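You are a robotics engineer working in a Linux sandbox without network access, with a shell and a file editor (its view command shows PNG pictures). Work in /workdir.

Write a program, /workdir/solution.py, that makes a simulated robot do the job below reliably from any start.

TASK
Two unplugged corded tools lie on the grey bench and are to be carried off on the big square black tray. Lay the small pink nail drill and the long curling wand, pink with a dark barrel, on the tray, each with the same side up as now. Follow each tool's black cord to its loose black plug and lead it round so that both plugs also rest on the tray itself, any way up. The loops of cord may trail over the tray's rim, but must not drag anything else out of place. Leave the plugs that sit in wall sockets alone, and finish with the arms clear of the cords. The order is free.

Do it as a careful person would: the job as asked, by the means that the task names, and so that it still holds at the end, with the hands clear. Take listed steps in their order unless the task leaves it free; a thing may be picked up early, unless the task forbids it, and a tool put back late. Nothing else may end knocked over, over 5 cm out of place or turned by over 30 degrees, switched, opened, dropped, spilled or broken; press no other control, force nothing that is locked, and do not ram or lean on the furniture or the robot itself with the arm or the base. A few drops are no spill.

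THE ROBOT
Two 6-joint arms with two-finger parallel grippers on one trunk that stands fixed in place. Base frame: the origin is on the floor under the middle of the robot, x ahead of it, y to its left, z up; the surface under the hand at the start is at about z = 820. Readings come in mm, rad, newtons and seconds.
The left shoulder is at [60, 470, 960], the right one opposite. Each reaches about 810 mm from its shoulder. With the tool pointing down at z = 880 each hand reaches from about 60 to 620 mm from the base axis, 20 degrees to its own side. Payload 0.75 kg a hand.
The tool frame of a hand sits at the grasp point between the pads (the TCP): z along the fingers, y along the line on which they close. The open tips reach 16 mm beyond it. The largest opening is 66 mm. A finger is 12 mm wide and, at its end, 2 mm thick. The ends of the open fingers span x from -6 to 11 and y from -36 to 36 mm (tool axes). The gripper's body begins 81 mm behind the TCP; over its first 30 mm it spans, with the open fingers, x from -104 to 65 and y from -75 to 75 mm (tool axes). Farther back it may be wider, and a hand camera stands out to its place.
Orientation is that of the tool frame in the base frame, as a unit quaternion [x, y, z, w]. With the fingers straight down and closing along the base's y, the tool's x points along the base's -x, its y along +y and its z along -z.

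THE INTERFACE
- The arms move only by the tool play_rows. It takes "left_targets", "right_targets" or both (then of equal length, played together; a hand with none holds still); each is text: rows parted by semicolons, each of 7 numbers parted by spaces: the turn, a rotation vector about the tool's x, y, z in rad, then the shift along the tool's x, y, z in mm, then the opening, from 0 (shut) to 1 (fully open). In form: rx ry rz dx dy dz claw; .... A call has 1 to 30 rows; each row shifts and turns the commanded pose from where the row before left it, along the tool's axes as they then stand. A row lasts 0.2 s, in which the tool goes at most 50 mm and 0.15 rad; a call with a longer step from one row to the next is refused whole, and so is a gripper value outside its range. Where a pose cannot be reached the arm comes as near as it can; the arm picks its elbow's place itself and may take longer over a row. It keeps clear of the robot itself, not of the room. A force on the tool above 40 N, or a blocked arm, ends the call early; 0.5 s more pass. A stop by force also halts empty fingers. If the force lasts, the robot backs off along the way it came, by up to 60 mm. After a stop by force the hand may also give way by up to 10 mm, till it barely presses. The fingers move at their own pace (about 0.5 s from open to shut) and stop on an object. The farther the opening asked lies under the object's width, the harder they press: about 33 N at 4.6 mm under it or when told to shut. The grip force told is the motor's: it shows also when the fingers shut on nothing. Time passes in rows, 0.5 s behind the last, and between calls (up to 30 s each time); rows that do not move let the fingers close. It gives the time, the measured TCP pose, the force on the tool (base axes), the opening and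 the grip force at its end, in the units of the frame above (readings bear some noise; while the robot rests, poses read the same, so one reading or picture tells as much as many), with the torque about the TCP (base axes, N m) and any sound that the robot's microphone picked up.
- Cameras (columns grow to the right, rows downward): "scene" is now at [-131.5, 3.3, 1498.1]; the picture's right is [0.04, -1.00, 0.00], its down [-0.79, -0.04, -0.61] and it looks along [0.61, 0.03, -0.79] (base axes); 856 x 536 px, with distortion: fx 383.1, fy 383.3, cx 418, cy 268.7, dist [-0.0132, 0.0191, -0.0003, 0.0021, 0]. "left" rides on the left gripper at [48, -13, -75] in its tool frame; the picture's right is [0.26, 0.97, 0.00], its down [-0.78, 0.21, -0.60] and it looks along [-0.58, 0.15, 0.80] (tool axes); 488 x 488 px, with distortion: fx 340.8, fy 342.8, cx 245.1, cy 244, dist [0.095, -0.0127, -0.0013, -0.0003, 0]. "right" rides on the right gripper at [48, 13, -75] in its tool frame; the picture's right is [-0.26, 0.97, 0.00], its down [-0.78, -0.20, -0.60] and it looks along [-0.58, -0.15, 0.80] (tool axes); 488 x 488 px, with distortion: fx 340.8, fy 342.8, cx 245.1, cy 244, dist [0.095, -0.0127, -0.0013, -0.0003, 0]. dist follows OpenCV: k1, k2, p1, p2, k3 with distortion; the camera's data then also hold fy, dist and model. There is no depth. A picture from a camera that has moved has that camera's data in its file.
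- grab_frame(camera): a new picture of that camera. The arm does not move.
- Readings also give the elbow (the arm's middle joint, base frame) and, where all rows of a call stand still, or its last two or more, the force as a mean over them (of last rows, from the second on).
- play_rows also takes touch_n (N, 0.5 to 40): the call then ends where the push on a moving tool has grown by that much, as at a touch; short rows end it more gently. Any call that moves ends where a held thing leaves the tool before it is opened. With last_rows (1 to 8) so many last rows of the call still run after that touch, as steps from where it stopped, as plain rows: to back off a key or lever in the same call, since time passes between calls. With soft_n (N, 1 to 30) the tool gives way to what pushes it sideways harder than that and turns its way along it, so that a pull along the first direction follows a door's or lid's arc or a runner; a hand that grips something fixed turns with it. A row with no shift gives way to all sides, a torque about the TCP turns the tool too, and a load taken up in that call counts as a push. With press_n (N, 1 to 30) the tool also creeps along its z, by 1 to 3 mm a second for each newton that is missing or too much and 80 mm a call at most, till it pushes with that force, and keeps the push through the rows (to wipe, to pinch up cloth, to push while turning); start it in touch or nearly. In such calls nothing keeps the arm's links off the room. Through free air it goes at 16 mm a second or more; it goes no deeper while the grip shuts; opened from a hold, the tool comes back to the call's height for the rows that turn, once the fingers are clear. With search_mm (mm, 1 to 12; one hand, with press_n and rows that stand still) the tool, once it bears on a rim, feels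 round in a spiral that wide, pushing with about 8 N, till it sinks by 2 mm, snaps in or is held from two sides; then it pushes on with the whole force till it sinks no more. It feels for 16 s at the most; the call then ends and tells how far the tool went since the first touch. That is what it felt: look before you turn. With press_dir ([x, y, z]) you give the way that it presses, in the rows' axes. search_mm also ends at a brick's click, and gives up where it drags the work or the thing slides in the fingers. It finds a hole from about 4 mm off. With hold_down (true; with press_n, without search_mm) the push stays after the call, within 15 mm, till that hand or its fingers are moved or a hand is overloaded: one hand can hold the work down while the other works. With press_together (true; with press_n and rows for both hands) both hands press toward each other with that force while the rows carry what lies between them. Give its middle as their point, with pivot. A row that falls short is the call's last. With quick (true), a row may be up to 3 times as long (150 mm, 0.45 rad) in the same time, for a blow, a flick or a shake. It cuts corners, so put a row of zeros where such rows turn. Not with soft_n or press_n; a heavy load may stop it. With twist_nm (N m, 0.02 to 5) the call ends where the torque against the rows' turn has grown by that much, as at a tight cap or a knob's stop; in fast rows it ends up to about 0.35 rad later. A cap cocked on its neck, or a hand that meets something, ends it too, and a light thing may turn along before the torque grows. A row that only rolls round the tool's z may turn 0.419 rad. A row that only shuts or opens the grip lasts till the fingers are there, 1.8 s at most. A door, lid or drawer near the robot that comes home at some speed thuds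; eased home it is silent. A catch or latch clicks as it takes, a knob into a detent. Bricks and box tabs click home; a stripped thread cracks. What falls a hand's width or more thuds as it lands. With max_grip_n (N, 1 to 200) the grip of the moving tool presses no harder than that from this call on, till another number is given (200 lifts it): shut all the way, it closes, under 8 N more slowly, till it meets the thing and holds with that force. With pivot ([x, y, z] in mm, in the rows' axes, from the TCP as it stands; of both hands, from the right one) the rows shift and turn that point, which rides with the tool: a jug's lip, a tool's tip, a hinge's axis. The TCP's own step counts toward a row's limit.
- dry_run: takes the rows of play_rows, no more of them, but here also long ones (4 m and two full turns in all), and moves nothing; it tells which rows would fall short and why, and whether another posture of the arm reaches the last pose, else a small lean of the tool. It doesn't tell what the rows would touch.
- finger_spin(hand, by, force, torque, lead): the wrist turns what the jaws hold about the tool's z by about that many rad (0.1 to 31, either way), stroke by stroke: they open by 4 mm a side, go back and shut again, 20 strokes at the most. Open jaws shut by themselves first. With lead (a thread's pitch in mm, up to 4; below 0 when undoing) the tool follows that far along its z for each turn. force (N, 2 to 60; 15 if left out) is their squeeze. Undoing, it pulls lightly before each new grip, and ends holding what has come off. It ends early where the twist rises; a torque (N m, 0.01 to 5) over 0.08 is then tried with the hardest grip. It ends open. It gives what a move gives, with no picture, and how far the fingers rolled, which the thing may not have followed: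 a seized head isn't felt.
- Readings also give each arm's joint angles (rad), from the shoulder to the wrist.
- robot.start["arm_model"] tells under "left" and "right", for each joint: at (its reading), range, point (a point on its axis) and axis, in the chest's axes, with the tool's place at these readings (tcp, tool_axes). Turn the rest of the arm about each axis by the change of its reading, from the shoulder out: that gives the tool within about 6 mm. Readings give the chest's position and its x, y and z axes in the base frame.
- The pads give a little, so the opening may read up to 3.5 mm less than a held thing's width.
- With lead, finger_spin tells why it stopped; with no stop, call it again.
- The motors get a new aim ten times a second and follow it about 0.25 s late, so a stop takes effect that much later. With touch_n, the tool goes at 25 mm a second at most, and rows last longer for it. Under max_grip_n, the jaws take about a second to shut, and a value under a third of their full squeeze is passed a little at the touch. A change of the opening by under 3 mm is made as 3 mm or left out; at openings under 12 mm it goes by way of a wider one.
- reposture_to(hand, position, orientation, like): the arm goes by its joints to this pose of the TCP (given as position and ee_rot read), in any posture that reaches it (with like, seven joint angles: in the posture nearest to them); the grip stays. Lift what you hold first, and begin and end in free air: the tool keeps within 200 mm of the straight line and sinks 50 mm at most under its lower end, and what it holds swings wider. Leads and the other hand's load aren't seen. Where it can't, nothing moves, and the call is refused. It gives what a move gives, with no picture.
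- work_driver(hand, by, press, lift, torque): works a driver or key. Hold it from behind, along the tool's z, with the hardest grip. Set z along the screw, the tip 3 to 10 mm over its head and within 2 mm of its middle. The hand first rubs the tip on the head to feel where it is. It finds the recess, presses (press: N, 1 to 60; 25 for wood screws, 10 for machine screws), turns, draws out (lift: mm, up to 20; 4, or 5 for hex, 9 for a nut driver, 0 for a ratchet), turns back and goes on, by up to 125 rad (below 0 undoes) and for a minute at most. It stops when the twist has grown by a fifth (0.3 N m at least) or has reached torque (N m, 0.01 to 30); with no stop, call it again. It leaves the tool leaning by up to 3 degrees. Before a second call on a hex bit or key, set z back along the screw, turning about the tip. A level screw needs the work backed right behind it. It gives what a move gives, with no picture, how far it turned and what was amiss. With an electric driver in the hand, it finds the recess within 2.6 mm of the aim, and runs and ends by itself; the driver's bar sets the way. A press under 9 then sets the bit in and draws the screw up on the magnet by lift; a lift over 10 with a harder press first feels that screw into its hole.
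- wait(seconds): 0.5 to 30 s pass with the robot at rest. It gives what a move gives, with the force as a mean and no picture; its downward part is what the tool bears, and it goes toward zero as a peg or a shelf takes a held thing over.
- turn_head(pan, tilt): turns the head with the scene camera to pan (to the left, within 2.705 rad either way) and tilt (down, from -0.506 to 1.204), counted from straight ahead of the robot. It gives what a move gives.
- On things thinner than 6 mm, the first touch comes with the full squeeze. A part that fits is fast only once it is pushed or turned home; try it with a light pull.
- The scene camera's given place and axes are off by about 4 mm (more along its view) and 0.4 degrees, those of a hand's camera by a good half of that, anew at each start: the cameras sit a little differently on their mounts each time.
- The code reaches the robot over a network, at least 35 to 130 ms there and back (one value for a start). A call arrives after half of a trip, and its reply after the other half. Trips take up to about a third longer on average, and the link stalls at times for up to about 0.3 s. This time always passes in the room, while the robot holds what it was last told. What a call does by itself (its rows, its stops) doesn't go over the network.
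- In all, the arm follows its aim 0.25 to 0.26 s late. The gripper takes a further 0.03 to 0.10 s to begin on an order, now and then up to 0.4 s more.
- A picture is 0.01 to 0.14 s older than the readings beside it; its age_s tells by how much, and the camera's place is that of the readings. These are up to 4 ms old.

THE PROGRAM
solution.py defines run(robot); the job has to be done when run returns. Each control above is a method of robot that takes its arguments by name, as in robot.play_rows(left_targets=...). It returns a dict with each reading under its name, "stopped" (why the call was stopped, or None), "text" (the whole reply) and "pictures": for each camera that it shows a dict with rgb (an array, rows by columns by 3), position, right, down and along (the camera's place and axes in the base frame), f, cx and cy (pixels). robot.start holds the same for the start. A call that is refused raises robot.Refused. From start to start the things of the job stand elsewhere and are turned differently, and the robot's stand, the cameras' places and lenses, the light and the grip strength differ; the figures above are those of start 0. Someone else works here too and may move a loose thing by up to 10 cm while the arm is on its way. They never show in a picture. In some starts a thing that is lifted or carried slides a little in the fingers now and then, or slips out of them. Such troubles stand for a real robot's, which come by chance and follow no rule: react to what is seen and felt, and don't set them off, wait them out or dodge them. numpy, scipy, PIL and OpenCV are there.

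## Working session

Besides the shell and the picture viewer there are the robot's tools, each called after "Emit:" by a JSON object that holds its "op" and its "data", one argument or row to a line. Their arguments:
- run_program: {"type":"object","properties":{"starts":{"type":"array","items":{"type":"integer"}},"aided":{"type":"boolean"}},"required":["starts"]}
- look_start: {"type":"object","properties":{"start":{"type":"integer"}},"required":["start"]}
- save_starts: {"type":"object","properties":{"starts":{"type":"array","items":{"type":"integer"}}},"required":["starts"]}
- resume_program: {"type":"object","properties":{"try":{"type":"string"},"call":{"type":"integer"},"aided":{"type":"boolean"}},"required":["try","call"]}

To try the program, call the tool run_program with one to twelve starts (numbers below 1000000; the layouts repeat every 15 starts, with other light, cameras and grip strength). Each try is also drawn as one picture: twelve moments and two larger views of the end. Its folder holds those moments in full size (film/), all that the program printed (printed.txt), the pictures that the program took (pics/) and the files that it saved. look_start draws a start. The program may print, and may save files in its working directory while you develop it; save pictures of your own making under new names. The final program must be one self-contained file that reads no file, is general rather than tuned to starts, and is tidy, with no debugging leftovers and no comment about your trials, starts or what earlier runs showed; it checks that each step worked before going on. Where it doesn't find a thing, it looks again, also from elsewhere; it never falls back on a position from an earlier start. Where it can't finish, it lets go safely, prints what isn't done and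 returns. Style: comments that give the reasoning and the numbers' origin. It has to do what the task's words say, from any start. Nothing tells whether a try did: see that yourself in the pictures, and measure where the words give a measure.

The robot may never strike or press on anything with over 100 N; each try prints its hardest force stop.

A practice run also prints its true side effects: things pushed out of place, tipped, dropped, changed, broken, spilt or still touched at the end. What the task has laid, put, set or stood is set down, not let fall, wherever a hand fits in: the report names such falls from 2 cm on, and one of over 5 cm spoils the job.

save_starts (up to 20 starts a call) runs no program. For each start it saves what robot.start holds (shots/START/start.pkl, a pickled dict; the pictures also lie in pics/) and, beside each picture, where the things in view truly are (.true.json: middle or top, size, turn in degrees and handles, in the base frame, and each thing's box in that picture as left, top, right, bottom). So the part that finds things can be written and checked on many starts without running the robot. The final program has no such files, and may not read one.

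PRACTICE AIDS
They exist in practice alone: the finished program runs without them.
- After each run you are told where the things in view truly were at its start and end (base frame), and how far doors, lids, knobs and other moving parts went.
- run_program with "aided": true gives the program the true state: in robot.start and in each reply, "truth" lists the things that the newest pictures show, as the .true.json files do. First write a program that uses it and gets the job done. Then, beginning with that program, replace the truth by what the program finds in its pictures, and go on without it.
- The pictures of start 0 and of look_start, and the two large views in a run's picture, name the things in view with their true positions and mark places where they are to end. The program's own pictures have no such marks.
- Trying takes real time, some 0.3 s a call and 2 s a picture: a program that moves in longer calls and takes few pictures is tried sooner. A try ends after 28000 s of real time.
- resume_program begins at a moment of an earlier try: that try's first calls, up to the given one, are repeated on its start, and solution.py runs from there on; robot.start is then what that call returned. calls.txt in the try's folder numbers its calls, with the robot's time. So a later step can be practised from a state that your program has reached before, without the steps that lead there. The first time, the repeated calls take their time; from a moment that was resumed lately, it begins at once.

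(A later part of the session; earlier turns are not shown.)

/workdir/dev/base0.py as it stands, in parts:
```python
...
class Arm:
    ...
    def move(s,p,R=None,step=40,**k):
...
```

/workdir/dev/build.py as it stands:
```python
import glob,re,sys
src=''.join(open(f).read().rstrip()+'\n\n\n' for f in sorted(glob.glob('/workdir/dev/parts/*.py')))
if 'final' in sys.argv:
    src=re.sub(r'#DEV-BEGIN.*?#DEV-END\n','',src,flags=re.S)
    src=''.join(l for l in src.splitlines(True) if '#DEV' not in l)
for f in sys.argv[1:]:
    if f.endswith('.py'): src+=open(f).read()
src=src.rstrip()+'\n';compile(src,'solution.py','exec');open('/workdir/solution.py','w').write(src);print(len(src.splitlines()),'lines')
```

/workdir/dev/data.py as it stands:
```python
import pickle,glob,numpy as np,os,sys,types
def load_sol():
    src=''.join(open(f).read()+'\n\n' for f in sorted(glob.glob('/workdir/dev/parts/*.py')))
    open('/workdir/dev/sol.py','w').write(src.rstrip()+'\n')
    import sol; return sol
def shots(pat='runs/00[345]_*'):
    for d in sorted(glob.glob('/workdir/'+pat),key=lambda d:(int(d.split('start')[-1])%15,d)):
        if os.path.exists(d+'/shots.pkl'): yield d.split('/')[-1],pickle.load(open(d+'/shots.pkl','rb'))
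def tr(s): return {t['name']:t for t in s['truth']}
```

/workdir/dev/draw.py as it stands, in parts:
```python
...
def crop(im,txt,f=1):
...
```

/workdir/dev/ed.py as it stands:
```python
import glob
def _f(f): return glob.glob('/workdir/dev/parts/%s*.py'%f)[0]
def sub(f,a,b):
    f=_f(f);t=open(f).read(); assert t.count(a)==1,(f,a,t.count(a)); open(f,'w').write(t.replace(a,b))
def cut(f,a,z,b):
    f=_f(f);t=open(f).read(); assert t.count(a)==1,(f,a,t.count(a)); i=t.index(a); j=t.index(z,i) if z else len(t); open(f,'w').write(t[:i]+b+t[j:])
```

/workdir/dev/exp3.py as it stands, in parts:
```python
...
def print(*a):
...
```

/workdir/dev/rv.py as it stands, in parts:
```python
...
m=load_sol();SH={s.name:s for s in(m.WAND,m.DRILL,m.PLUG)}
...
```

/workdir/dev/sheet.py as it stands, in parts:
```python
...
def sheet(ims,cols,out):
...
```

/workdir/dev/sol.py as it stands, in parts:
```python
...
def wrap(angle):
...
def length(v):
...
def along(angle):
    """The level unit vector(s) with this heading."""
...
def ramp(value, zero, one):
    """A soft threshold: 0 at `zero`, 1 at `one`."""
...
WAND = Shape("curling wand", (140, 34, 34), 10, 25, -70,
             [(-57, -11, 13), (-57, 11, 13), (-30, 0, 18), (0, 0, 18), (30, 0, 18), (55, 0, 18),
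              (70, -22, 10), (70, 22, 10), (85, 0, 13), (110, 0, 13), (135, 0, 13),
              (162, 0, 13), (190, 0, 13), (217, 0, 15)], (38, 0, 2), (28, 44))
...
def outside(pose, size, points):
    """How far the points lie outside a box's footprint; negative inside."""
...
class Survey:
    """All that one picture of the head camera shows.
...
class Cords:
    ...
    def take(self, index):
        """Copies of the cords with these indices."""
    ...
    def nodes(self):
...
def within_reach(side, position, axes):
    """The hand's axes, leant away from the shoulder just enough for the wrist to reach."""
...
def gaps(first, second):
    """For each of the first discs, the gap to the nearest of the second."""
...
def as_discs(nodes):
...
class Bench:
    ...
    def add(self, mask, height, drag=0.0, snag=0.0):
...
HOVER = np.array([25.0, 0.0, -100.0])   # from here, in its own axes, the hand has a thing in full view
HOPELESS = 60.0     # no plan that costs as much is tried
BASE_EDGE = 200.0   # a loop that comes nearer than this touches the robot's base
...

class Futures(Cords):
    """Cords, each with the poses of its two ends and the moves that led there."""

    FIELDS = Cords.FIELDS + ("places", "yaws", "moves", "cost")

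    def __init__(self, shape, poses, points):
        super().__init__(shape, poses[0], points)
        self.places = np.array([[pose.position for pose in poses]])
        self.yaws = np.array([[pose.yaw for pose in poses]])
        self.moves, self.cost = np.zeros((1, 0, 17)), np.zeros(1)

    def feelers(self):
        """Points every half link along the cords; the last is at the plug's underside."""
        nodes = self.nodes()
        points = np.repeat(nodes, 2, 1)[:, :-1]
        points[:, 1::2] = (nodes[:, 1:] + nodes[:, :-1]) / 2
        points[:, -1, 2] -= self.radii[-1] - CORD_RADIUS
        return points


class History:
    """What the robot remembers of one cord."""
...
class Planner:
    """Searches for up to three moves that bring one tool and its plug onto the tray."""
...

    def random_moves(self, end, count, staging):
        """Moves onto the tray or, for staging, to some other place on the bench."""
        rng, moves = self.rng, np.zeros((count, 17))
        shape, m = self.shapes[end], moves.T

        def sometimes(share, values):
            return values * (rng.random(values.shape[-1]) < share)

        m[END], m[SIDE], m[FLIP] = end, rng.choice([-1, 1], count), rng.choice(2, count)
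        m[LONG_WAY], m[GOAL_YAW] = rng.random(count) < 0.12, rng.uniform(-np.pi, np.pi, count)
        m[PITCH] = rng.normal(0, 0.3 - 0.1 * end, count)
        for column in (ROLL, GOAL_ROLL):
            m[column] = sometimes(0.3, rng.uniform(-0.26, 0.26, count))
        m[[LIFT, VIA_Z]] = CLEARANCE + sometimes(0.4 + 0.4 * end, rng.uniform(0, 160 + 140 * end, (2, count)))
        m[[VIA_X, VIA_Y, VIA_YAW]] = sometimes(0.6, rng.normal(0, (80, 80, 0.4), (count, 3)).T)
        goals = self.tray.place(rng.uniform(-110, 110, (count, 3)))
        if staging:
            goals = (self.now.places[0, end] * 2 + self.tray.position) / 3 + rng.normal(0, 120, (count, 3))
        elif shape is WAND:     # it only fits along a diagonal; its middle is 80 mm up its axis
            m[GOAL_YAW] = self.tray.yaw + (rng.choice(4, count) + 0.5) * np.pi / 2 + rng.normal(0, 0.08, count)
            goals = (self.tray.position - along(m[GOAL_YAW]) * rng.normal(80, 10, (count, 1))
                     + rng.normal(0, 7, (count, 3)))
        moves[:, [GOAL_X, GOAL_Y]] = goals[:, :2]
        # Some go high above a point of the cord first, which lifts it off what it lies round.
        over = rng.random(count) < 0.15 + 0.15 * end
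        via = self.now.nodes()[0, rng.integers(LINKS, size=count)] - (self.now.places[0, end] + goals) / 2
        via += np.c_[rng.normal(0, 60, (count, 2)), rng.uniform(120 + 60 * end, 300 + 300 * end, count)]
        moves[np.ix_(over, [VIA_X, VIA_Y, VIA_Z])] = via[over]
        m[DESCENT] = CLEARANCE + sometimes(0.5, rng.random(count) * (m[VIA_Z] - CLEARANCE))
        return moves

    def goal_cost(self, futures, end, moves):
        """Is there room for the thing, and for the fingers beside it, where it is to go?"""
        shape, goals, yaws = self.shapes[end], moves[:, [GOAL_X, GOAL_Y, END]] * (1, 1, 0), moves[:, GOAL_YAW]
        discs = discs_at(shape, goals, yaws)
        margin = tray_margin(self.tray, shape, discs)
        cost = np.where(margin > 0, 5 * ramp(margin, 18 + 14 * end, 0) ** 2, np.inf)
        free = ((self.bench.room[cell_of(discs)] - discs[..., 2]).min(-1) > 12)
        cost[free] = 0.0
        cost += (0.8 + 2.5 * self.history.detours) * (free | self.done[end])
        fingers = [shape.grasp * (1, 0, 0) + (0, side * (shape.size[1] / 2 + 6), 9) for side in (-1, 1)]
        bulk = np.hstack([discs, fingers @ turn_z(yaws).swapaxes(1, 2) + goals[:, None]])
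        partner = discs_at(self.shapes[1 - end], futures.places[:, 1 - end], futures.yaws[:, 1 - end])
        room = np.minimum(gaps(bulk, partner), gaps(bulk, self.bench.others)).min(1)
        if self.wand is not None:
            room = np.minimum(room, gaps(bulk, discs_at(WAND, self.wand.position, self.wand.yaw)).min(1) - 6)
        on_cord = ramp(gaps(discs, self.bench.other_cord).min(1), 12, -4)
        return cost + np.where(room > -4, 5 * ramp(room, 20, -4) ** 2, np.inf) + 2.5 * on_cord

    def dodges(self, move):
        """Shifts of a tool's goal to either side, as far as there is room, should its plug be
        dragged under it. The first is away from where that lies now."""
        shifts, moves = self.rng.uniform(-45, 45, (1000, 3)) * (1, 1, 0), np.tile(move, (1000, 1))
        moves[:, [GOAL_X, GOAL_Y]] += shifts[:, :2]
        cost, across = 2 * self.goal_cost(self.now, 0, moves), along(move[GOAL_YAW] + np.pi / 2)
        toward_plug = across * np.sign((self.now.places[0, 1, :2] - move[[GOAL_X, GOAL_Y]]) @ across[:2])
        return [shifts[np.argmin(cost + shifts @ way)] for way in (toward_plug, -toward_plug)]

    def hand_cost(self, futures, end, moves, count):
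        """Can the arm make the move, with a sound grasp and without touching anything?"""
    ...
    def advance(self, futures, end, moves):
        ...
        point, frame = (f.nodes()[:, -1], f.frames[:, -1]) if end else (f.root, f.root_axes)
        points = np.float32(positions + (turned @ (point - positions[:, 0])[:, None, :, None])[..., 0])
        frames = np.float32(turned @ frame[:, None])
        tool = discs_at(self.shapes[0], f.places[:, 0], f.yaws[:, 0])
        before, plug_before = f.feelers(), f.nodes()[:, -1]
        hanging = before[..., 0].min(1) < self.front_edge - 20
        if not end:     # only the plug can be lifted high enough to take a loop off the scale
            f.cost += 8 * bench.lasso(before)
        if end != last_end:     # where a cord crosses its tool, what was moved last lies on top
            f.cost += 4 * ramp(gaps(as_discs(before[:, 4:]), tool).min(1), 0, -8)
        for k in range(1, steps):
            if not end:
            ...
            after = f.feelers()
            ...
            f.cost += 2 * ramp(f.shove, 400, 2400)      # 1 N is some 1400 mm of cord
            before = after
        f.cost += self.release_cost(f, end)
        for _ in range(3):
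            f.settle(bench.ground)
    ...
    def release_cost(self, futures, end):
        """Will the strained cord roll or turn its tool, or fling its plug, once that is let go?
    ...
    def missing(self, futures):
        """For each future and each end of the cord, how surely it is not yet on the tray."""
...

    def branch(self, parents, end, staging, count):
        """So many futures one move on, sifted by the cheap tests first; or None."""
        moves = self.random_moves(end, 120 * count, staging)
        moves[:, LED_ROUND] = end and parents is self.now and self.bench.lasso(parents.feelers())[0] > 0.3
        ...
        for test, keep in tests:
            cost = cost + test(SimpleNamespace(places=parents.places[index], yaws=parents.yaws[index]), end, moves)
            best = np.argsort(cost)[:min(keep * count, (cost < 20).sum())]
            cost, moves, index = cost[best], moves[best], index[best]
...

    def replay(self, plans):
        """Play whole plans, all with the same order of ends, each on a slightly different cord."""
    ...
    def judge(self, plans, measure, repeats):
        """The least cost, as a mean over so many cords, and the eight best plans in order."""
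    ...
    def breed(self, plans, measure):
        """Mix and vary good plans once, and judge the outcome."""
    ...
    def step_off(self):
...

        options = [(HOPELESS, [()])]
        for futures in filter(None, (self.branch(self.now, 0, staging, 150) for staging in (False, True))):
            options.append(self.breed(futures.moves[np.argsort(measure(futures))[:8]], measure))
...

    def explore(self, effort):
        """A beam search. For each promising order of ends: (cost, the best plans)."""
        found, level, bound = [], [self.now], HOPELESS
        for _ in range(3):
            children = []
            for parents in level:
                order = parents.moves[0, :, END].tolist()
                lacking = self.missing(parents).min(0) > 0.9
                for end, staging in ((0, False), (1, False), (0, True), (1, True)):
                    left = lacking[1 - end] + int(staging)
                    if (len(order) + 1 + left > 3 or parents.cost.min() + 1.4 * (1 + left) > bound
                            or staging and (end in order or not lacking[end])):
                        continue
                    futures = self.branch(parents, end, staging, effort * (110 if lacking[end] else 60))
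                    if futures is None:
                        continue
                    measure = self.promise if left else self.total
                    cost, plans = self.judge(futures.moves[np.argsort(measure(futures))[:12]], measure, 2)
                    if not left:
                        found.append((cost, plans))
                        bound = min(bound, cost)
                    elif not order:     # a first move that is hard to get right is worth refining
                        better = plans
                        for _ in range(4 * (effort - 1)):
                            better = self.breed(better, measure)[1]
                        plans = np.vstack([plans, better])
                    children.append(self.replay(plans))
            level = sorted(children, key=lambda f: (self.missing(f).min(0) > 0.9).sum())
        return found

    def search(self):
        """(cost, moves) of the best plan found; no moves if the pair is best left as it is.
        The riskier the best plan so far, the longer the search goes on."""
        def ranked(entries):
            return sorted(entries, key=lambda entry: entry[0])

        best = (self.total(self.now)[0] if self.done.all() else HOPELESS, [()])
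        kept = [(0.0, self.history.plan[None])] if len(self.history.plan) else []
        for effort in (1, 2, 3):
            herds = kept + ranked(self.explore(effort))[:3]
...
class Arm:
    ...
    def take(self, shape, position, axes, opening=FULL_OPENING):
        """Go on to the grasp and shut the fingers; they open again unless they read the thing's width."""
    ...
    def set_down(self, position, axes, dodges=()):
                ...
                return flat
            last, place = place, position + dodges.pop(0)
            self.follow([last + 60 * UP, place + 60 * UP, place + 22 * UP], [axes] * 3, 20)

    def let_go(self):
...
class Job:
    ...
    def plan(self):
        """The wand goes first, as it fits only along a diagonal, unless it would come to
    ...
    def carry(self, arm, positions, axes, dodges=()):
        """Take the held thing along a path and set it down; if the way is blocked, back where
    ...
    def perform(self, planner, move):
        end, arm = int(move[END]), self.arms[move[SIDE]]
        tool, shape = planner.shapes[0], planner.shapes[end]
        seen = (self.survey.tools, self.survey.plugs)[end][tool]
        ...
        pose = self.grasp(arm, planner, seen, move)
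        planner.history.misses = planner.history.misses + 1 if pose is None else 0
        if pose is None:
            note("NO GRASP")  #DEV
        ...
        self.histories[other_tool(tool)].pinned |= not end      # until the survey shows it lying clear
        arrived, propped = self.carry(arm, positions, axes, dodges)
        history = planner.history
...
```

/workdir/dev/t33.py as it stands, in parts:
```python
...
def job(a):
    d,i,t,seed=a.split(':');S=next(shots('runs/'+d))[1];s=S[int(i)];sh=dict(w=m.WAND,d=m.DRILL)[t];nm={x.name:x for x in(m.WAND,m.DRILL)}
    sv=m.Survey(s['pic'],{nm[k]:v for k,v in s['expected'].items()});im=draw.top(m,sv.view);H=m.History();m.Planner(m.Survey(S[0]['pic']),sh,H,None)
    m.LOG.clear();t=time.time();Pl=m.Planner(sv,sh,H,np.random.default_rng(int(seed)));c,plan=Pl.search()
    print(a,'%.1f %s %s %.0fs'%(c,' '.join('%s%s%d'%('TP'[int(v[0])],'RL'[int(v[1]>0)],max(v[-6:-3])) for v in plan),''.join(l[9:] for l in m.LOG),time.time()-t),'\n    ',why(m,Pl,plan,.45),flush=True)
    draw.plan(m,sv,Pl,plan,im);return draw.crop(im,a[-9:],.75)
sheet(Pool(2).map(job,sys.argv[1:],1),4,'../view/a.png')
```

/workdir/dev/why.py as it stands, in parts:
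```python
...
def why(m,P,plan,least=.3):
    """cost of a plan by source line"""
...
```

```bash
cd /workdir/dev && cat > e5.py <<'E'
from ed import *
sub('75','''class Futures(Cords):''','''def crossings(cords):
    """Whether each cord, given by points every half link, crosses itself, and how much higher
    the stretch nearer the plug is there. No loop is shorter than four links."""
    count, rows = cords.shape[1], np.arange(len(cords))
    apart = length(cords[:, :, None, :2] - cords[:, None, :, :2]) + 1e3 * np.tri(count, k=7)
    first, second = np.divmod(apart.reshape(len(cords), -1).argmin(1), count)
    return apart[rows, first, second] < 20, cords[rows, second, 2] - cords[rows, first, 2]


class Futures(Cords):''')
sub('75','''        if end != last_end:     # where a cord crosses its tool, what was moved last lies on top
            f.cost += 4 * ramp(gaps(as_discs(before[:, 4:]), tool).min(1), 0, -8)
''','''        # The model's cord passes through itself and its tool. In truth, what was moved last
        # lies on top, and is hoisted by what lies under it.
        trapped, hoist = crossings(before)[0] & (end != last_end), 0.0
        if end != last_end:
            f.cost += (8 if last_end == 0 else 4) * ramp(gaps(as_discs(before[:, 4:]), tool).min(1), 0, -8)
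''')
sub('75','''            before = after
        f.cost += self.release_cost(f, end)
''','''            if trapped.any():
                crossed, higher = crossings(after)
                trapped &= crossed
                hoist = np.maximum(hoist, trapped * (higher if end else -higher))
            before = after
        f.cost += 8 * ramp(hoist, 10, 50)
        f.cost += self.release_cost(f, end)
''')
sub('75','''        cost, across = 2 * self.goal_cost(self.now, 0, moves), along(move[GOAL_YAW] + np.pi / 2)
''','''        cost = 2 * self.goal_cost(self.now, 0, moves) + self.hand_cost(self.now, 0, moves, 2)
        across = along(move[GOAL_YAW] + np.pi / 2)
''')
sub('75','''as far as there is room, should its plug be
        dragged under it.''','''as far as room and reach allow, should its
        plug be dragged under it.''')
sub('80','''            last, place = place, position + dodges.pop(0)
''','''            last, place = place, position + dodges.pop(0)
            axes = within_reach(self.side, place, axes)
''')
cut('90','''        arrived, propped = self.carry''','''            history.detours''','''        history.last_end = end
        arrived, propped = self.carry(arm, positions, axes, dodges)
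        history.propped = history.propped if end else propped
        if arrived:
            self.expected[tool], history.plan = np.vstack([future.root, future.nodes()[0]]), history.plan[1:]
''')
sub('90','''        planner.history.misses = planner.history.misses + 1 if pose is None else 0
''','''        history.misses = history.misses + 1 if pose is None else 0
''')
sub('90','''        end, arm = int(move[END]), self.arms[move[SIDE]]
''','''        end, arm, history = int(move[END]), self.arms[move[SIDE]], planner.history
''')
sub('75','''        shifts, moves = self.rng.uniform(-45, 45, (1000, 3)) * (1, 1, 0), np.tile(move, (1000, 1))
''','''        shifts, moves = self.rng.uniform(-45, 45, (1000, 3)) * (1, 1, 0), np.tile(move, (1000, 1))
        now = self.now.take(np.zeros(1000, int))
''')
sub('75','2 * self.goal_cost(self.now, 0, moves) + self.hand_cost(self.now, 0, moves, 2)','2 * self.goal_cost(now, 0, moves) + self.hand_cost(now, 0, moves, 2)')
E
python e5.py; python build.py; python t33.py '027*187:0:w:0' '027*187:0:w:1' '022*172:0:w:0' '022*172:0:w:1'
```

```text
2189 lines
027*187:0:w:0 16.1 PR85 TR66 PR251  [(23.9, [1, 0, 1])] [(18.0, [1, 0, 1])] [(16.1, [1, 0, 1])] 240s 
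     15.9 miss [0. 0.] 0 goal:(0.8 + 2.5 * self.history.detours)=0.8; 0 adva:bench.rubbing(before, after)=0.5; 1 hand:strain(moves[:, SIDE, None], posit=0.5; 1 hand:((roll / limits[0]) ** 2).sum(1) *=3.4; 1 rele:3 * ramp(roll, 8e3, 3e4) ** 2=0.5; 1 rest:rest=0.5; 2 adva:((0.002 if end else 0.008) * (posi=0.7; 2 rele:3 * ramp(roll, 8e3, 3e4) ** 2=0.7; 2 rest:rest=1.2; 9 fina:0.5 * trespass.sum(1) + 2.5 * tres=1.2
027*187:0:w:1 16.2 PR134 TR80 PR95  [(22.8, [1, 0, 1])] [(19.0, [1, 0, 1])] [(16.2, [1, 0, 1])] 252s 
     16.6 miss [0. 0.] 0 goal:(0.8 + 2.5 * self.history.detours)=0.8; 0 adva:((0.002 if end else 0.008) * (posi=0.5; 1 hand:strain(moves[:, SIDE, None], posit=0.5; 1 hand:((roll / limits[0]) ** 2).sum(1) *=3.9; 1 rele:3 * ramp(roll, 8e3, 3e4) ** 2=0.6; 1 rest:rest=0.5; 2 rele:3 * ramp(roll, 8e3, 3e4) ** 2=0.8; 2 rest:rest=1.4; 9 fina:0.5 * trespass.sum(1) + 2.5 * tres=1.3
022*172:0:w:0 17.3 PR127 TR116 PR160  [(22.6, [1, 0, 1])] [(17.5, [1, 0, 1])] [(17.3, [1, 0, 1])] 240s 
     16.6 miss [0. 0.] 0 goal:(0.8 + 2.5 * self.history.detours)=0.8; 1 hand:strain(moves[:, SIDE, None], posit=0.5; 1 hand:((roll / limits[0]) ** 2).sum(1) *=4.3; 1 adva:((0.002 if end else 0.008) * (posi=0.7; 1 rele:3 * ramp(roll, 8e3, 3e4) ** 2=0.6; 1 rest:rest=0.5; 2 rele:3 * ramp(roll, 8e3, 3e4) ** 2=0.7; 2 rest:rest=1.1; 9 fina:0.5 * trespass.sum(1) + 2.5 * tres=1.4
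022*172:0:w:1 18.1 PR174 TR178 PR325  [(24.7, [1, 0, 1])] [(19.9, [1, 0, 1])] [(18.1, [1, 0, 1])] 241s 
     18.6 miss [0. 0.] 0 goal:(0.8 + 2.5 * self.history.detours)=0.8; 0 adva:((0.002 if end else 0.008) * (posi=0.5; 1 hand:strain(moves[:, SIDE, None], posit=0.5; 1 hand:((roll / limits[0]) ** 2).sum(1) *=4.2; 1 adva:((0.002 if end else 0.008) * (posi=1.2; 1 rele:3 * ramp(roll, 8e3, 3e4) ** 2=0.7; 1 rest:rest=0.5; 2 adva:((0.002 if end else 0.008) * (posi=0.9; 2 rele:3 * ramp(roll, 8e3, 3e4) ** 2=1.0; 2 rest:rest=1.5; 9 fina:0.5 * trespass.sum(1) + 2.5 * tres=0.9
```

View /workdir/view/a.png

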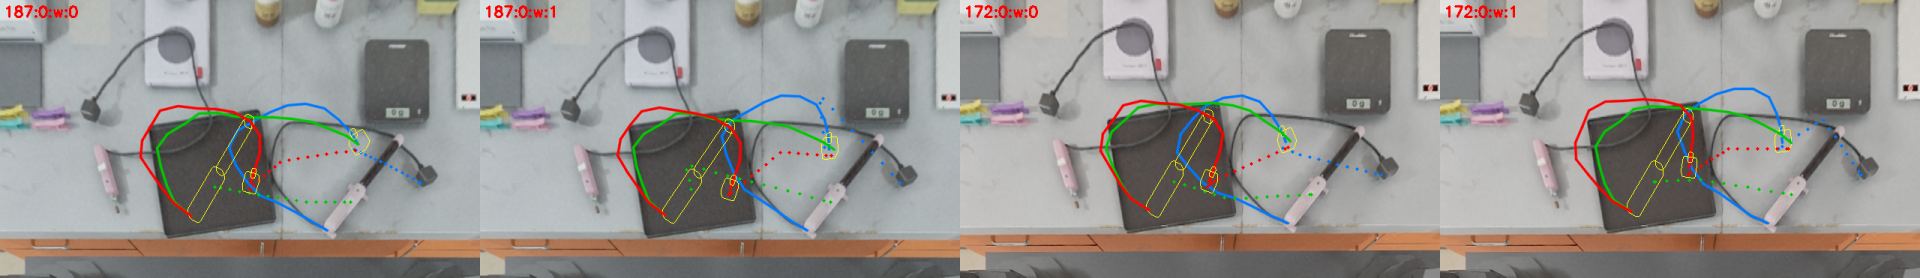

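```bash
cd /workdir/dev && cat > t34.py <<'E'
# best plan per diagonal and order
from rs import *
import time,draw
from why import why
from sheet import sheet
from multiprocessing import Pool
def job(a):
    k,order=a;s=next(shots('runs/027*187'))[1][0];sv=m.Survey(s['pic']);im=draw.top(m,sv.view);t=time.time()
    Pl=m.Planner(sv,m.WAND,m.History(),np.random.default_rng(0));gc=Pl.goal_cost
    def g(f,end,mv):
        c=gc(f,end,mv)
        if not end: c=np.where((m.outside(Pl.tray,m.TRAY_SIZE,mv[:,[m.GOAL_X,m.GOAL_Y,0]])<0)&(abs(m.wrap(mv[:,m.GOAL_YAW]-np.radians(k)))>.7),np.inf,c)
        return c
    Pl.goal_cost=g;f=Pl.now
    for i,c in enumerate(order):
        f=Pl.branch(f,'TP'.index(c.upper()),c.islower(),1200 if i==1 else 400)
        if f is None: print(a,'none');return draw.crop(im,str(a),.75)
        f=f.take(np.argsort((Pl.total if i==len(order)-1 else Pl.promise)(f))[:120 if c.islower() else 10])
    plans=f.moves
    for _ in range(14): c,plans=Pl.breed(plans,Pl.total)
    plan=plans[0];print(a,'%.1f %s %.0fs'%(c,' '.join('%s%s%d'%('TP'[int(v[0])],'RL'[int(v[1]>0)],max(v[-6:-3])) for v in plan),time.time()-t),'\n    ',why(m,Pl,plan,.6),flush=True)
    draw.plan(m,sv,Pl,plan,im);return draw.crop(im,str(a),.75)
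sheet(Pool(2).map(job,[(144,'TP'),(144,'pTP'),(-126,'pTP'),(-126,'PT'),(144,'tPT'),(144,'ptPT'),(-126,'ptPT'),(54,'pTP')],1),4,'../view/a.png')
E
python t34.py
```

```text
(144, 'TP') 23.7 TR186 PR384 29s 
     26.9 miss [0. 0.] 0 hand:((roll / limits[0]) ** 2).sum(1) *=4.6; 0 adva:((0.002 if end else 0.008) * (posi=1.3; 0 rele:(futures.energy() / 5e4) ** 2=2.0; 0 adva:dragged + 8 * ramp(plug_before[:, =3.1; 1 adva:((0.002 if end else 0.008) * (posi=1.2; 1 adva:8 * ramp(hoist, 10, 50)=8.0; 1 rele:2 * ramp(length(moments[:, -1]), 2=0.9; 1 rele:(futures.energy() / 5e4) ** 2=1.5
(144, 'tPT') 15.5 TR70 PR87 TR248 36s 
     18.4 miss [0. 0.] 0 goal:(0.8 + 2.5 * self.history.detours)=0.8; 0 adva:bench.nearing(before, after)=1.8; 2 hand:((roll / limits[0]) ** 2).sum(1) *=3.8; 2 adva:((0.002 if end else 0.008) * (posi=1.8; 2 rele:3 * ramp(roll, 8e3, 3e4) ** 2=2.7; 2 rele:(futures.energy() / 5e4) ** 2=1.2
Still running in the background as job /tmp/bash_jobs.1000/f3ae492ccc6f (pid 4310).
```

View /workdir/view/a.png

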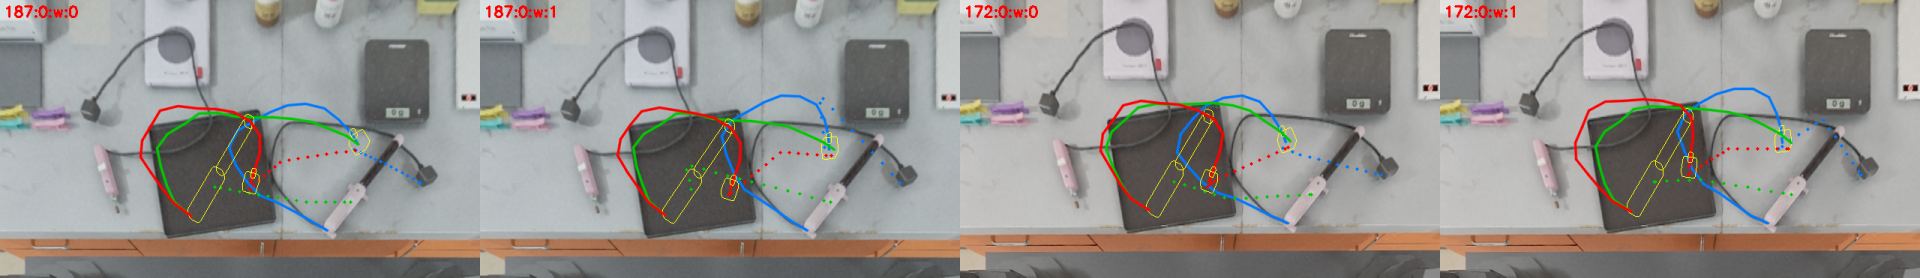

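```bash
kill -- -$(cat /tmp/bash_jobs.1000/f3ae492ccc6f/pid); sleep 1; cat /tmp/bash_jobs.1000/f3ae492ccc6f/stderr | tail -5; free -m; cat /sys/fs/cgroup/memory.max 2>/dev/null; cd /workdir/dev && sed -i 's/1200 if i==1 else 400/450 if i==1 else 300/; s/\[(144,.TP.),/[/' t34.py && timeout 500 python t34.py
```

```text
               total        used        free      shared  buff/cache   available
Mem:            3984         293        3763          13         102        3690
Swap:              0           0           0
(-126, 'pTP') 11.9 PR149 TR65 PR235 26s 
     12.0 miss [0. 0.] 0 goal:(0.8 + 2.5 * self.history.detours)=0.8; 1 goal:rest=2.5; 1 hand:strain(moves[:, SIDE, None], posit=1.0; 2 adva:((0.002 if end else 0.008) * (posi=0.7
(144, 'pTP') 27.5 PR270 TR72 PR205 28s 
     26.4 miss [0. 0.] 0 goal:(0.8 + 2.5 * self.history.detours)=0.8; 0 adva:((0.002 if end else 0.008) * (posi=0.7; 1 hand:((roll / limits[0]) ** 2).sum(1) *=4.2; 1 hand:3 * ramp(positions[..., 0] - self.=0.7; 1 adva:bench.rubbing(before, after)=0.8; 1 rele:(futures.energy() / 5e4) ** 2=0.9; 1 adva:dragged + 8 * ramp(plug_before[:, =0.9; 2 adva:8 * ramp(hoist, 10, 50)=8.0; 9 fina:4 * ramp(nearest, 75, 0) ** 2 + 3 =1.9
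(-126, 'PT') 22.3 PR77 TR111 18s 
     22.7 miss [0. 0.] 0 rele:(futures.energy() / 5e4) ** 2=1.2; 1 goal:rest=2.6; 1 hand:strain(moves[:, SIDE, None], posit=1.1; 1 adva:((0.002 if end else 0.008) * (posi=0.7; 1 adva:8 * ramp(hoist, 10, 50)=8.0; 1 rest:rest=1.5; 9 fina:0.5 * trespass.sum(1) + 2.5 * tres=3.4
(144, 'tPT') 15.9 TR72 PR329 TR93 26s 
     15.0 miss [0. 0.] 0 goal:(0.8 + 2.5 * self.history.detours)=0.8; 0 adva:bench.nearing(before, after)=1.8; 1 adva:((0.002 if end else 0.008) * (posi=1.0; 2 hand:((roll / limits[0]) ** 2).sum(1) *=3.5; 2 rele:(futures.energy() / 5e4) ** 2=0.7
(144, 'ptPT') 18.8 PR201 TR83 PR351 TR149 36s 
     18.5 miss [0. 0.] 0 goal:(0.8 + 2.5 * self.history.detours)=0.8; 1 goal:(0.8 + 2.5 * self.history.detours)=0.8; 2 adva:((0.002 if end else 0.008) * (posi=1.1; 3 hand:((roll / limits[0]) ** 2).sum(1) *=5.4; 3 adva:((0.002 if end else 0.008) * (posi=1.0; 3 adva:bench.nearing(before, after)=0.9; 3 rele:(futures.energy() / 5e4) ** 2=0.8
(-126, 'ptPT') 26.1 PR108 TR75 PR320 TL150 33s 
     27.1 miss [0. 0.] 0 goal:(0.8 + 2.5 * self.history.detours)=0.8; 1 goal:(0.8 + 2.5 * self.history.detours)=0.8; 2 adva:((0.002 if end else 0.008) * (posi=0.9; 3 goal:rest=2.5; 3 hand:strain(moves[:, SIDE, None], posit=3.8; 3 hand:((roll / limits[0]) ** 2).sum(1) *=0.8; 3 adva:((0.002 if end else 0.008) * (posi=1.0; 3 rele:3 * ramp(roll, 8e3, 3e4) ** 2=1.3; 3 adva:dragged + 8 * ramp(plug_before[:, =0.9; 3 rest:rest=1.5; 9 fina:0.5 * trespass.sum(1) + 2.5 * tres=3.5
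(54, 'pTP') 22.8 PR159 TR104 PR222 27s 
     24.8 miss [0. 0.] 0 goal:(0.8 + 2.5 * self.history.detours)=0.8; 1 goal:rest=2.5; 1 rest:rest=1.0; 2 adva:((0.002 if end else 0.008) * (posi=0.6; 2 adva:(8 if last_end == 0 else 4) * ramp=6.1; 2 adva:0.02 * (low * length(after - befor=1.3; 9 fina:4 * ramp(nearest, 75, 0) ** 2 + 3 =4.0
```

View /workdir/view/a.png

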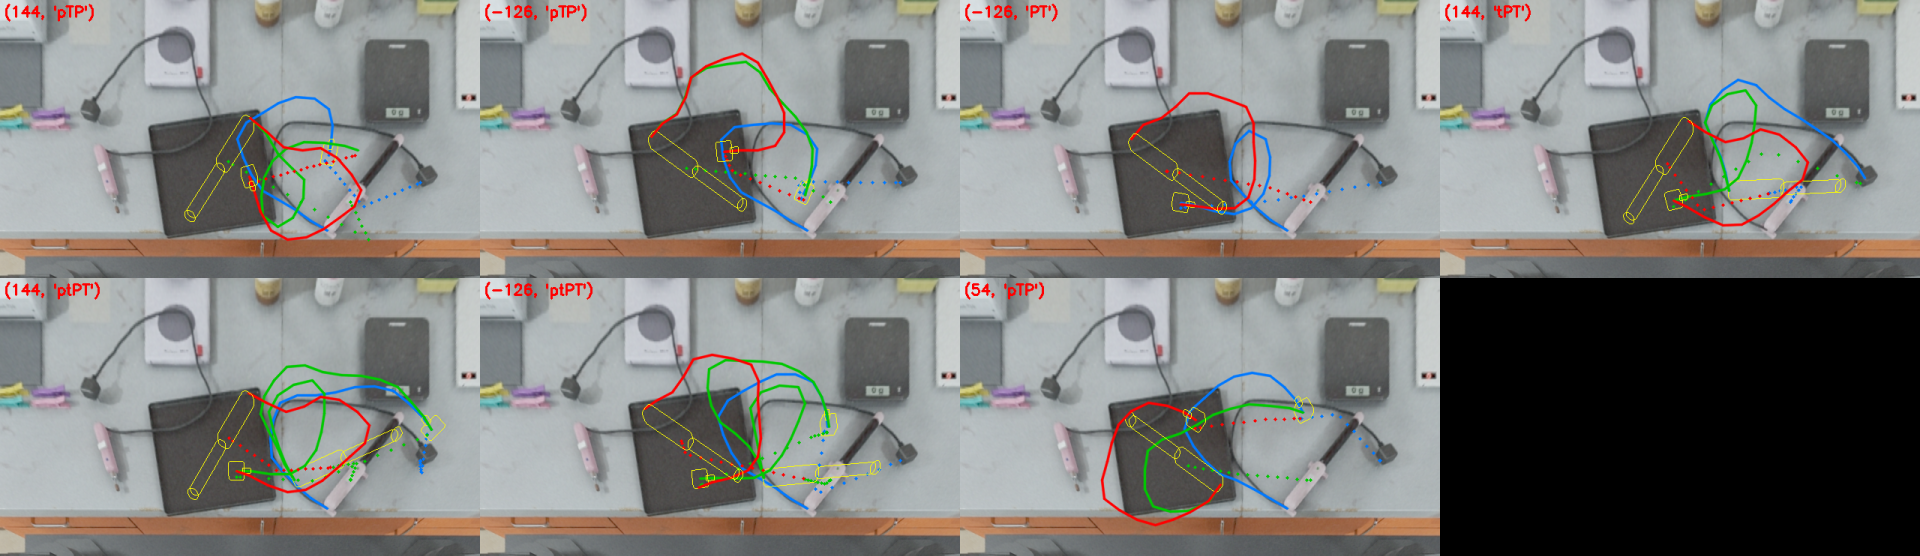

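```bash
cd /workdir/dev && cat > e6.py <<'E'
from ed import *
sub('75','''    def random_moves(self, end, count, staging):
        """Moves onto the tray or, for staging, to some other place on the bench."""
''','''    def random_moves(self, end, count, corners):
        """Moves onto the tray, with the wand pointing at one of these corners; or, for
        STAGING, to some other place on the bench."""
''')
sub('75','''        if staging:
            goals = (self.now''','''        if corners is STAGING:
            goals = (self.now''')
sub('75','''            m[GOAL_YAW] = self.tray.yaw + (rng.choice(4, count) + 0.5) * np.pi / 2 + rng.normal(0, 0.08, count)
''','''            m[GOAL_YAW] = rng.normal(self.tray.yaw + (rng.choice(corners, count) + 0.5) * np.pi / 2, 0.08)
''')
sub('75','''HOPELESS = 60.0 ''','''ANY_CORNER, STAGING = (0, 1, 2, 3), None
HOPELESS = 60.0 ''')
sub('75','def branch(self, parents, end, staging, count):','def branch(self, parents, end, corners, count):')
sub('75','120 * count, staging)','120 * count, corners)')
sub('75','''            cost = cost + test(SimpleNamespace(places=parents.places[index], yaws=parents.yaws[index]), end, moves)
''','''            for part in np.array_split(np.arange(len(moves)), len(moves) // 2000 + 1):     # saves memory
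                poses = SimpleNamespace(places=parents.places[index[part]], yaws=parents.yaws[index[part]])
                cost[part] += test(poses, end, moves[part])
''')
sub('75','(self.branch(self.now, 0, staging, 150) for staging in (False, True))','(self.branch(self.now, 0, corners, 150) for corners in (ANY_CORNER, STAGING))')
cut('75','    def explore(self, effort):','    def search','''    def explore(self, effort):
        """A beam search. For each promising order of ends: (cost, the best plans)."""
        found, level, bound = [], [self.now], HOPELESS
        for _ in range(3):
            children = []
            for parents in level:
                order = parents.moves[0, :, END].tolist()
                lacking = self.missing(parents).min(0) > 0.9
                # Each way of laying the wand gets a beam of its own, or the easiest would crowd out the rest.
                split = effort > 1 and self.shapes[0] is WAND and lacking[0]
                kinds = [(0, [corner]) for corner in ANY_CORNER] if split else [(0, ANY_CORNER)]
                for end, corners in kinds + [(1, ANY_CORNER), (0, STAGING), (1, STAGING)]:
                    staging = corners is STAGING
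                    left = lacking[1 - end] + int(staging)
                    if (len(order) + 1 + left > 3 or parents.cost.min() + 1.8 * (1 + left) > bound
                            or staging and (end in order or not lacking[end])):
                        continue
                    wide = lacking[end] and corners in (ANY_CORNER, STAGING)
                    futures = self.branch(parents, end, corners, effort * (110 if wide else 50))
                    if futures is None:
                        continue
                    measure = self.promise if left else self.total
                    ranking = futures.moves[np.argsort(measure(futures))]
                    cost, plans = self.judge(ranking[:12], measure, 2)
                    if not left:
                        found.append((cost, plans))
                        bound = min(bound, cost)
                    elif not order:     # a first move that is hard to get right is worth refining
                        better = plans
                        for _ in range(4 * (effort - 1)):
                            better = self.breed(better, measure)[1]
                        plans = np.vstack([plans, better])
                    if staging:         # only the next move shows which place is a good one
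                        plans = np.vstack([plans, ranking[:min(80, (measure(futures) < cost + 2).sum())]])
                    children.append(self.replay(plans))
            level = sorted(children, key=lambda f: ((self.missing(f).min(0) > 0.9).sum(), f.cost.min()))
        return found

''')
E
python e6.py; python build.py; sed -i 's/,flush=True)$/,resource.getrusage(0).ru_maxrss>>10,flush=True)/; s/^import time,draw/import time,draw,resource/' t33.py; timeout 560 python t33.py '027*187:0:w:0' '022*172:0:w:1'
```

```text
2201 lines
027*187:0:w:0 8.6 TR93 PR123  [(20.4, [1, 0, 1])] [(8.6, [0, 1])] 104s 
     8.6 miss [0. 0.] 0 goal:rest=2.5; 0 hand:strain(moves[:, SIDE, None], posit=1.1; 0 adva:((0.002 if end else 0.008) * (posi=0.5; 0 rest:rest=0.5; 1 adva:((0.002 if end else 0.008) * (posi=0.5; 1 rest:rest=0.5 651
022*172:0:w:1 8.9 TR76 PR111  [(18.6, [0, 1, 0])] [(8.9, [0, 1])] 111s 
     8.8 miss [0. 0.] 0 goal:rest=2.5; 0 hand:strain(moves[:, SIDE, None], posit=1.1; 0 rest:rest=0.5; 1 rest:rest=0.5 602
```

View /workdir/view/a.png

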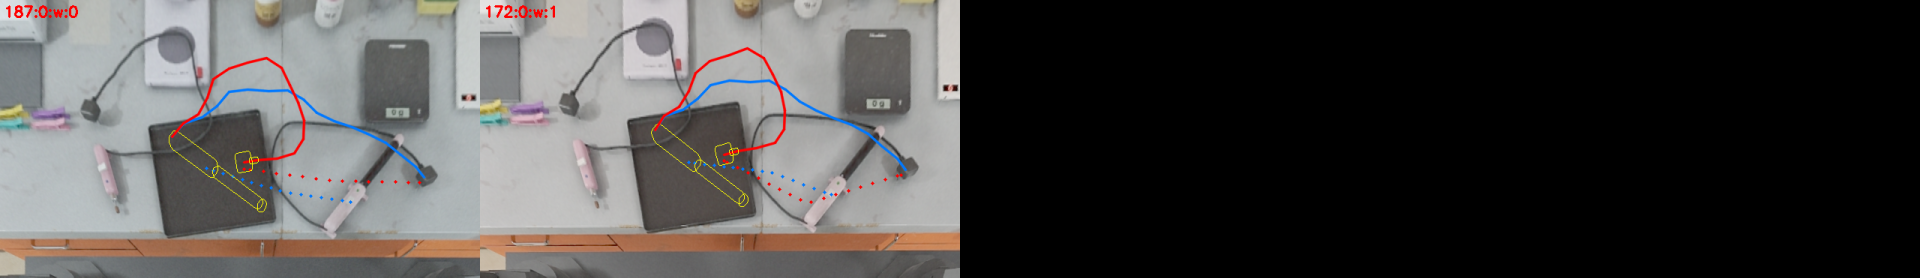

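```bash
cd /workdir/dev && cat > e7.py <<'E'
from ed import *
sub('75','''with the wand pointing at one of these corners; or, for''','''with the thing pointing toward one of these corners; or, for''')
cut('75','''        if corners is STAGING:
            goals''','''        moves[:, [GOAL_X, GOAL_Y]] = goals''','''        if corners is STAGING:
            goals = (self.now.places[0, end] * 2 + self.tray.position) / 3 + rng.normal(0, 120, (count, 3))
        else:
            diagonals = self.tray.yaw + (rng.choice(corners, count) + 0.5) * np.pi / 2
            m[GOAL_YAW] = diagonals + m[GOAL_YAW] / 4
            if shape is WAND:   # it only fits along a diagonal; its middle is 80 mm up its axis
                m[GOAL_YAW] = rng.normal(diagonals, 0.08)
                goals = (self.tray.position - along(m[GOAL_YAW]) * rng.normal(80, 10, (count, 1))
                         + rng.normal(0, 7, (count, 3)))
''')
cut('75','''                # Each way of laying the wand''','''                for end, corners in kinds''','''                # Each way of laying the tool gets a beam of its own, or the easiest would crowd out the rest.
                kinds = [(0, [corner]) for corner in ANY_CORNER] if lacking[0] else [(0, ANY_CORNER)]
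''')
E
python e7.py; python build.py; cat > t35.py <<'E'
import glob,re
o=[]
for d in sorted(glob.glob('/workdir/runs/02[247]*'),key=lambda d:int(d.split('start')[1])%15):
    if d[-3:] in('172','187'): continue
    seen=set()
    for l in open(d+'/log.txt'):
        if l.startswith('SURVEY'): i=l.split()[1]
        if l.startswith('PLAN') and l[5] not in seen:
            seen.add(l[5]);o.append('%s*%s:%s:%s:0:%s'%(d[14:17],d[-3:],i,'wd'[l[5]=='n'],l.split()[3]))
print(*o)
E
sed -i "s/d,i,t,seed=a.split(':')/d,i,t,seed=a.split(':')[:4]/; s/a\[-9:\],.75/a[4:],.6/; s/,1),4,/,1),5,/; s/why(m,Pl,plan,.45)/why(m,Pl,plan,1.2)/; s/,'\\\\n    ',/,/" t33.py; set -f; python t33.py $(python t35.py) > /tmp/o33.txt 2>&1; echo done
```

```text
2203 lines
Still running in the background as job /tmp/bash_jobs.1000/3c53405f6ac1 (pid 4408).
```

```bash
cat /tmp/o33.txt; ls /tmp/bash_jobs.1000/3c53405f6ac1; cat /tmp/bash_jobs.1000/3c53405f6ac1/rc; ps aux | grep python | head
```

```text
024*180:0:w:0:6.42 5.7 TR67 PR196  [(5.7, [0, 1])] 31s 5.7 miss [0. 0.]  599
024*181:0:w:0:5.52 5.4 PR163 TR75  [(5.4, [1, 0])] 30s 5.2 miss [0. 0.]  606
024*180:10:d:0:7.57 9.0 TL68 PL77  [(9.0, [0, 1])] [(9.1, [0, 1])] 179s 8.6 miss [0. 0.]  599
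024*181:10:d:0:8.28 8.9 PL522 TL86  [(11.5, [0, 1, 0])] [(9.8, [1, 0])] [(8.9, [1, 0])] 261s 8.3 miss [0. 0.] 0 adva:((0.002 if end else 0.008) * (posi=1.5; 0 adva:bench.rubbing(before, after)=1.8 607
027*182:0:w:0:17.72 17.6 TR204 PR72  [(21.8, [0, 1, 0])] [(18.7, [0, 1])] [(17.6, [0, 1])] 255s 17.2 miss [0. 0.] 0 hand:((roll / limits[0]) ** 2).sum(1) *=2.5; 0 adva:((0.002 if end else 0.008) * (posi=1.6; 0 adva:dragged + 8 * ramp(plug_before[:, =8.6 611
027*182:10:d:0:8.23 8.3 PL90 TL80  [(10.0, [1, 0, 1])] [(9.3, [1, 0])] [(8.3, [1, 0])] 324s 8.0 miss [0. 0.] 1 adva:bench.rubbing(before, after)=1.6 610
024*183:0:w:0:13.46 13.6 PR371 TR66  [(14.5, [1, 0])] [(13.6, [1, 0])] [(13.9, [1, 0])] 229s 13.5 miss [0. 0.] 0 adva:((0.002 if end else 0.008) * (posi=1.7; 0 adva:bench.nearing(before, after)=2.0; 0 adva:bench.rubbing(before, after)=2.1 613
022*169:8:w:0:5.82 6.1 TR64 PR369  [(6.1, [0, 1])] 48s 5.5 miss [0. 0.]  623
024*183:14:d:0:6.88 6.7 PL227 TL99  [(8.9, [1, 0])] [(6.7, [1, 0])] 168s 6.4 miss [0. 0.]  617
027*185:0:w:0:4.70 4.6 TR62 PR79  [(4.6, [0, 1])] 34s 4.5 miss [0. 0.]  617
022*169:16:d:0:12.88 13.5 TL69 PL305  [(14.1, [0, 1])] [(13.6, [0, 1])] [(13.5, [0, 1])] 284s 13.0 miss [0. 0.] 0 adva:bench.rubbing(before, after)=5.0; 1 adva:bench.rubbing(before, after)=2.3 623
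027*186:0:w:0:6.28 6.5 TR62 PR203  [(6.5, [0, 1])] 73s 6.5 miss [0. 0.] 9 fina:4 * ramp(nearest, 75, 0) ** 2 + 3 =1.4 623
pid
stderr
stdout
waiter
agent     4756  0.0  0.0   4320  2672 ?        S    02:32   0:00 grep pythoncat: /tmp/bash_jobs.1000/3c53405f6ac1/rc: No such file or directory
```

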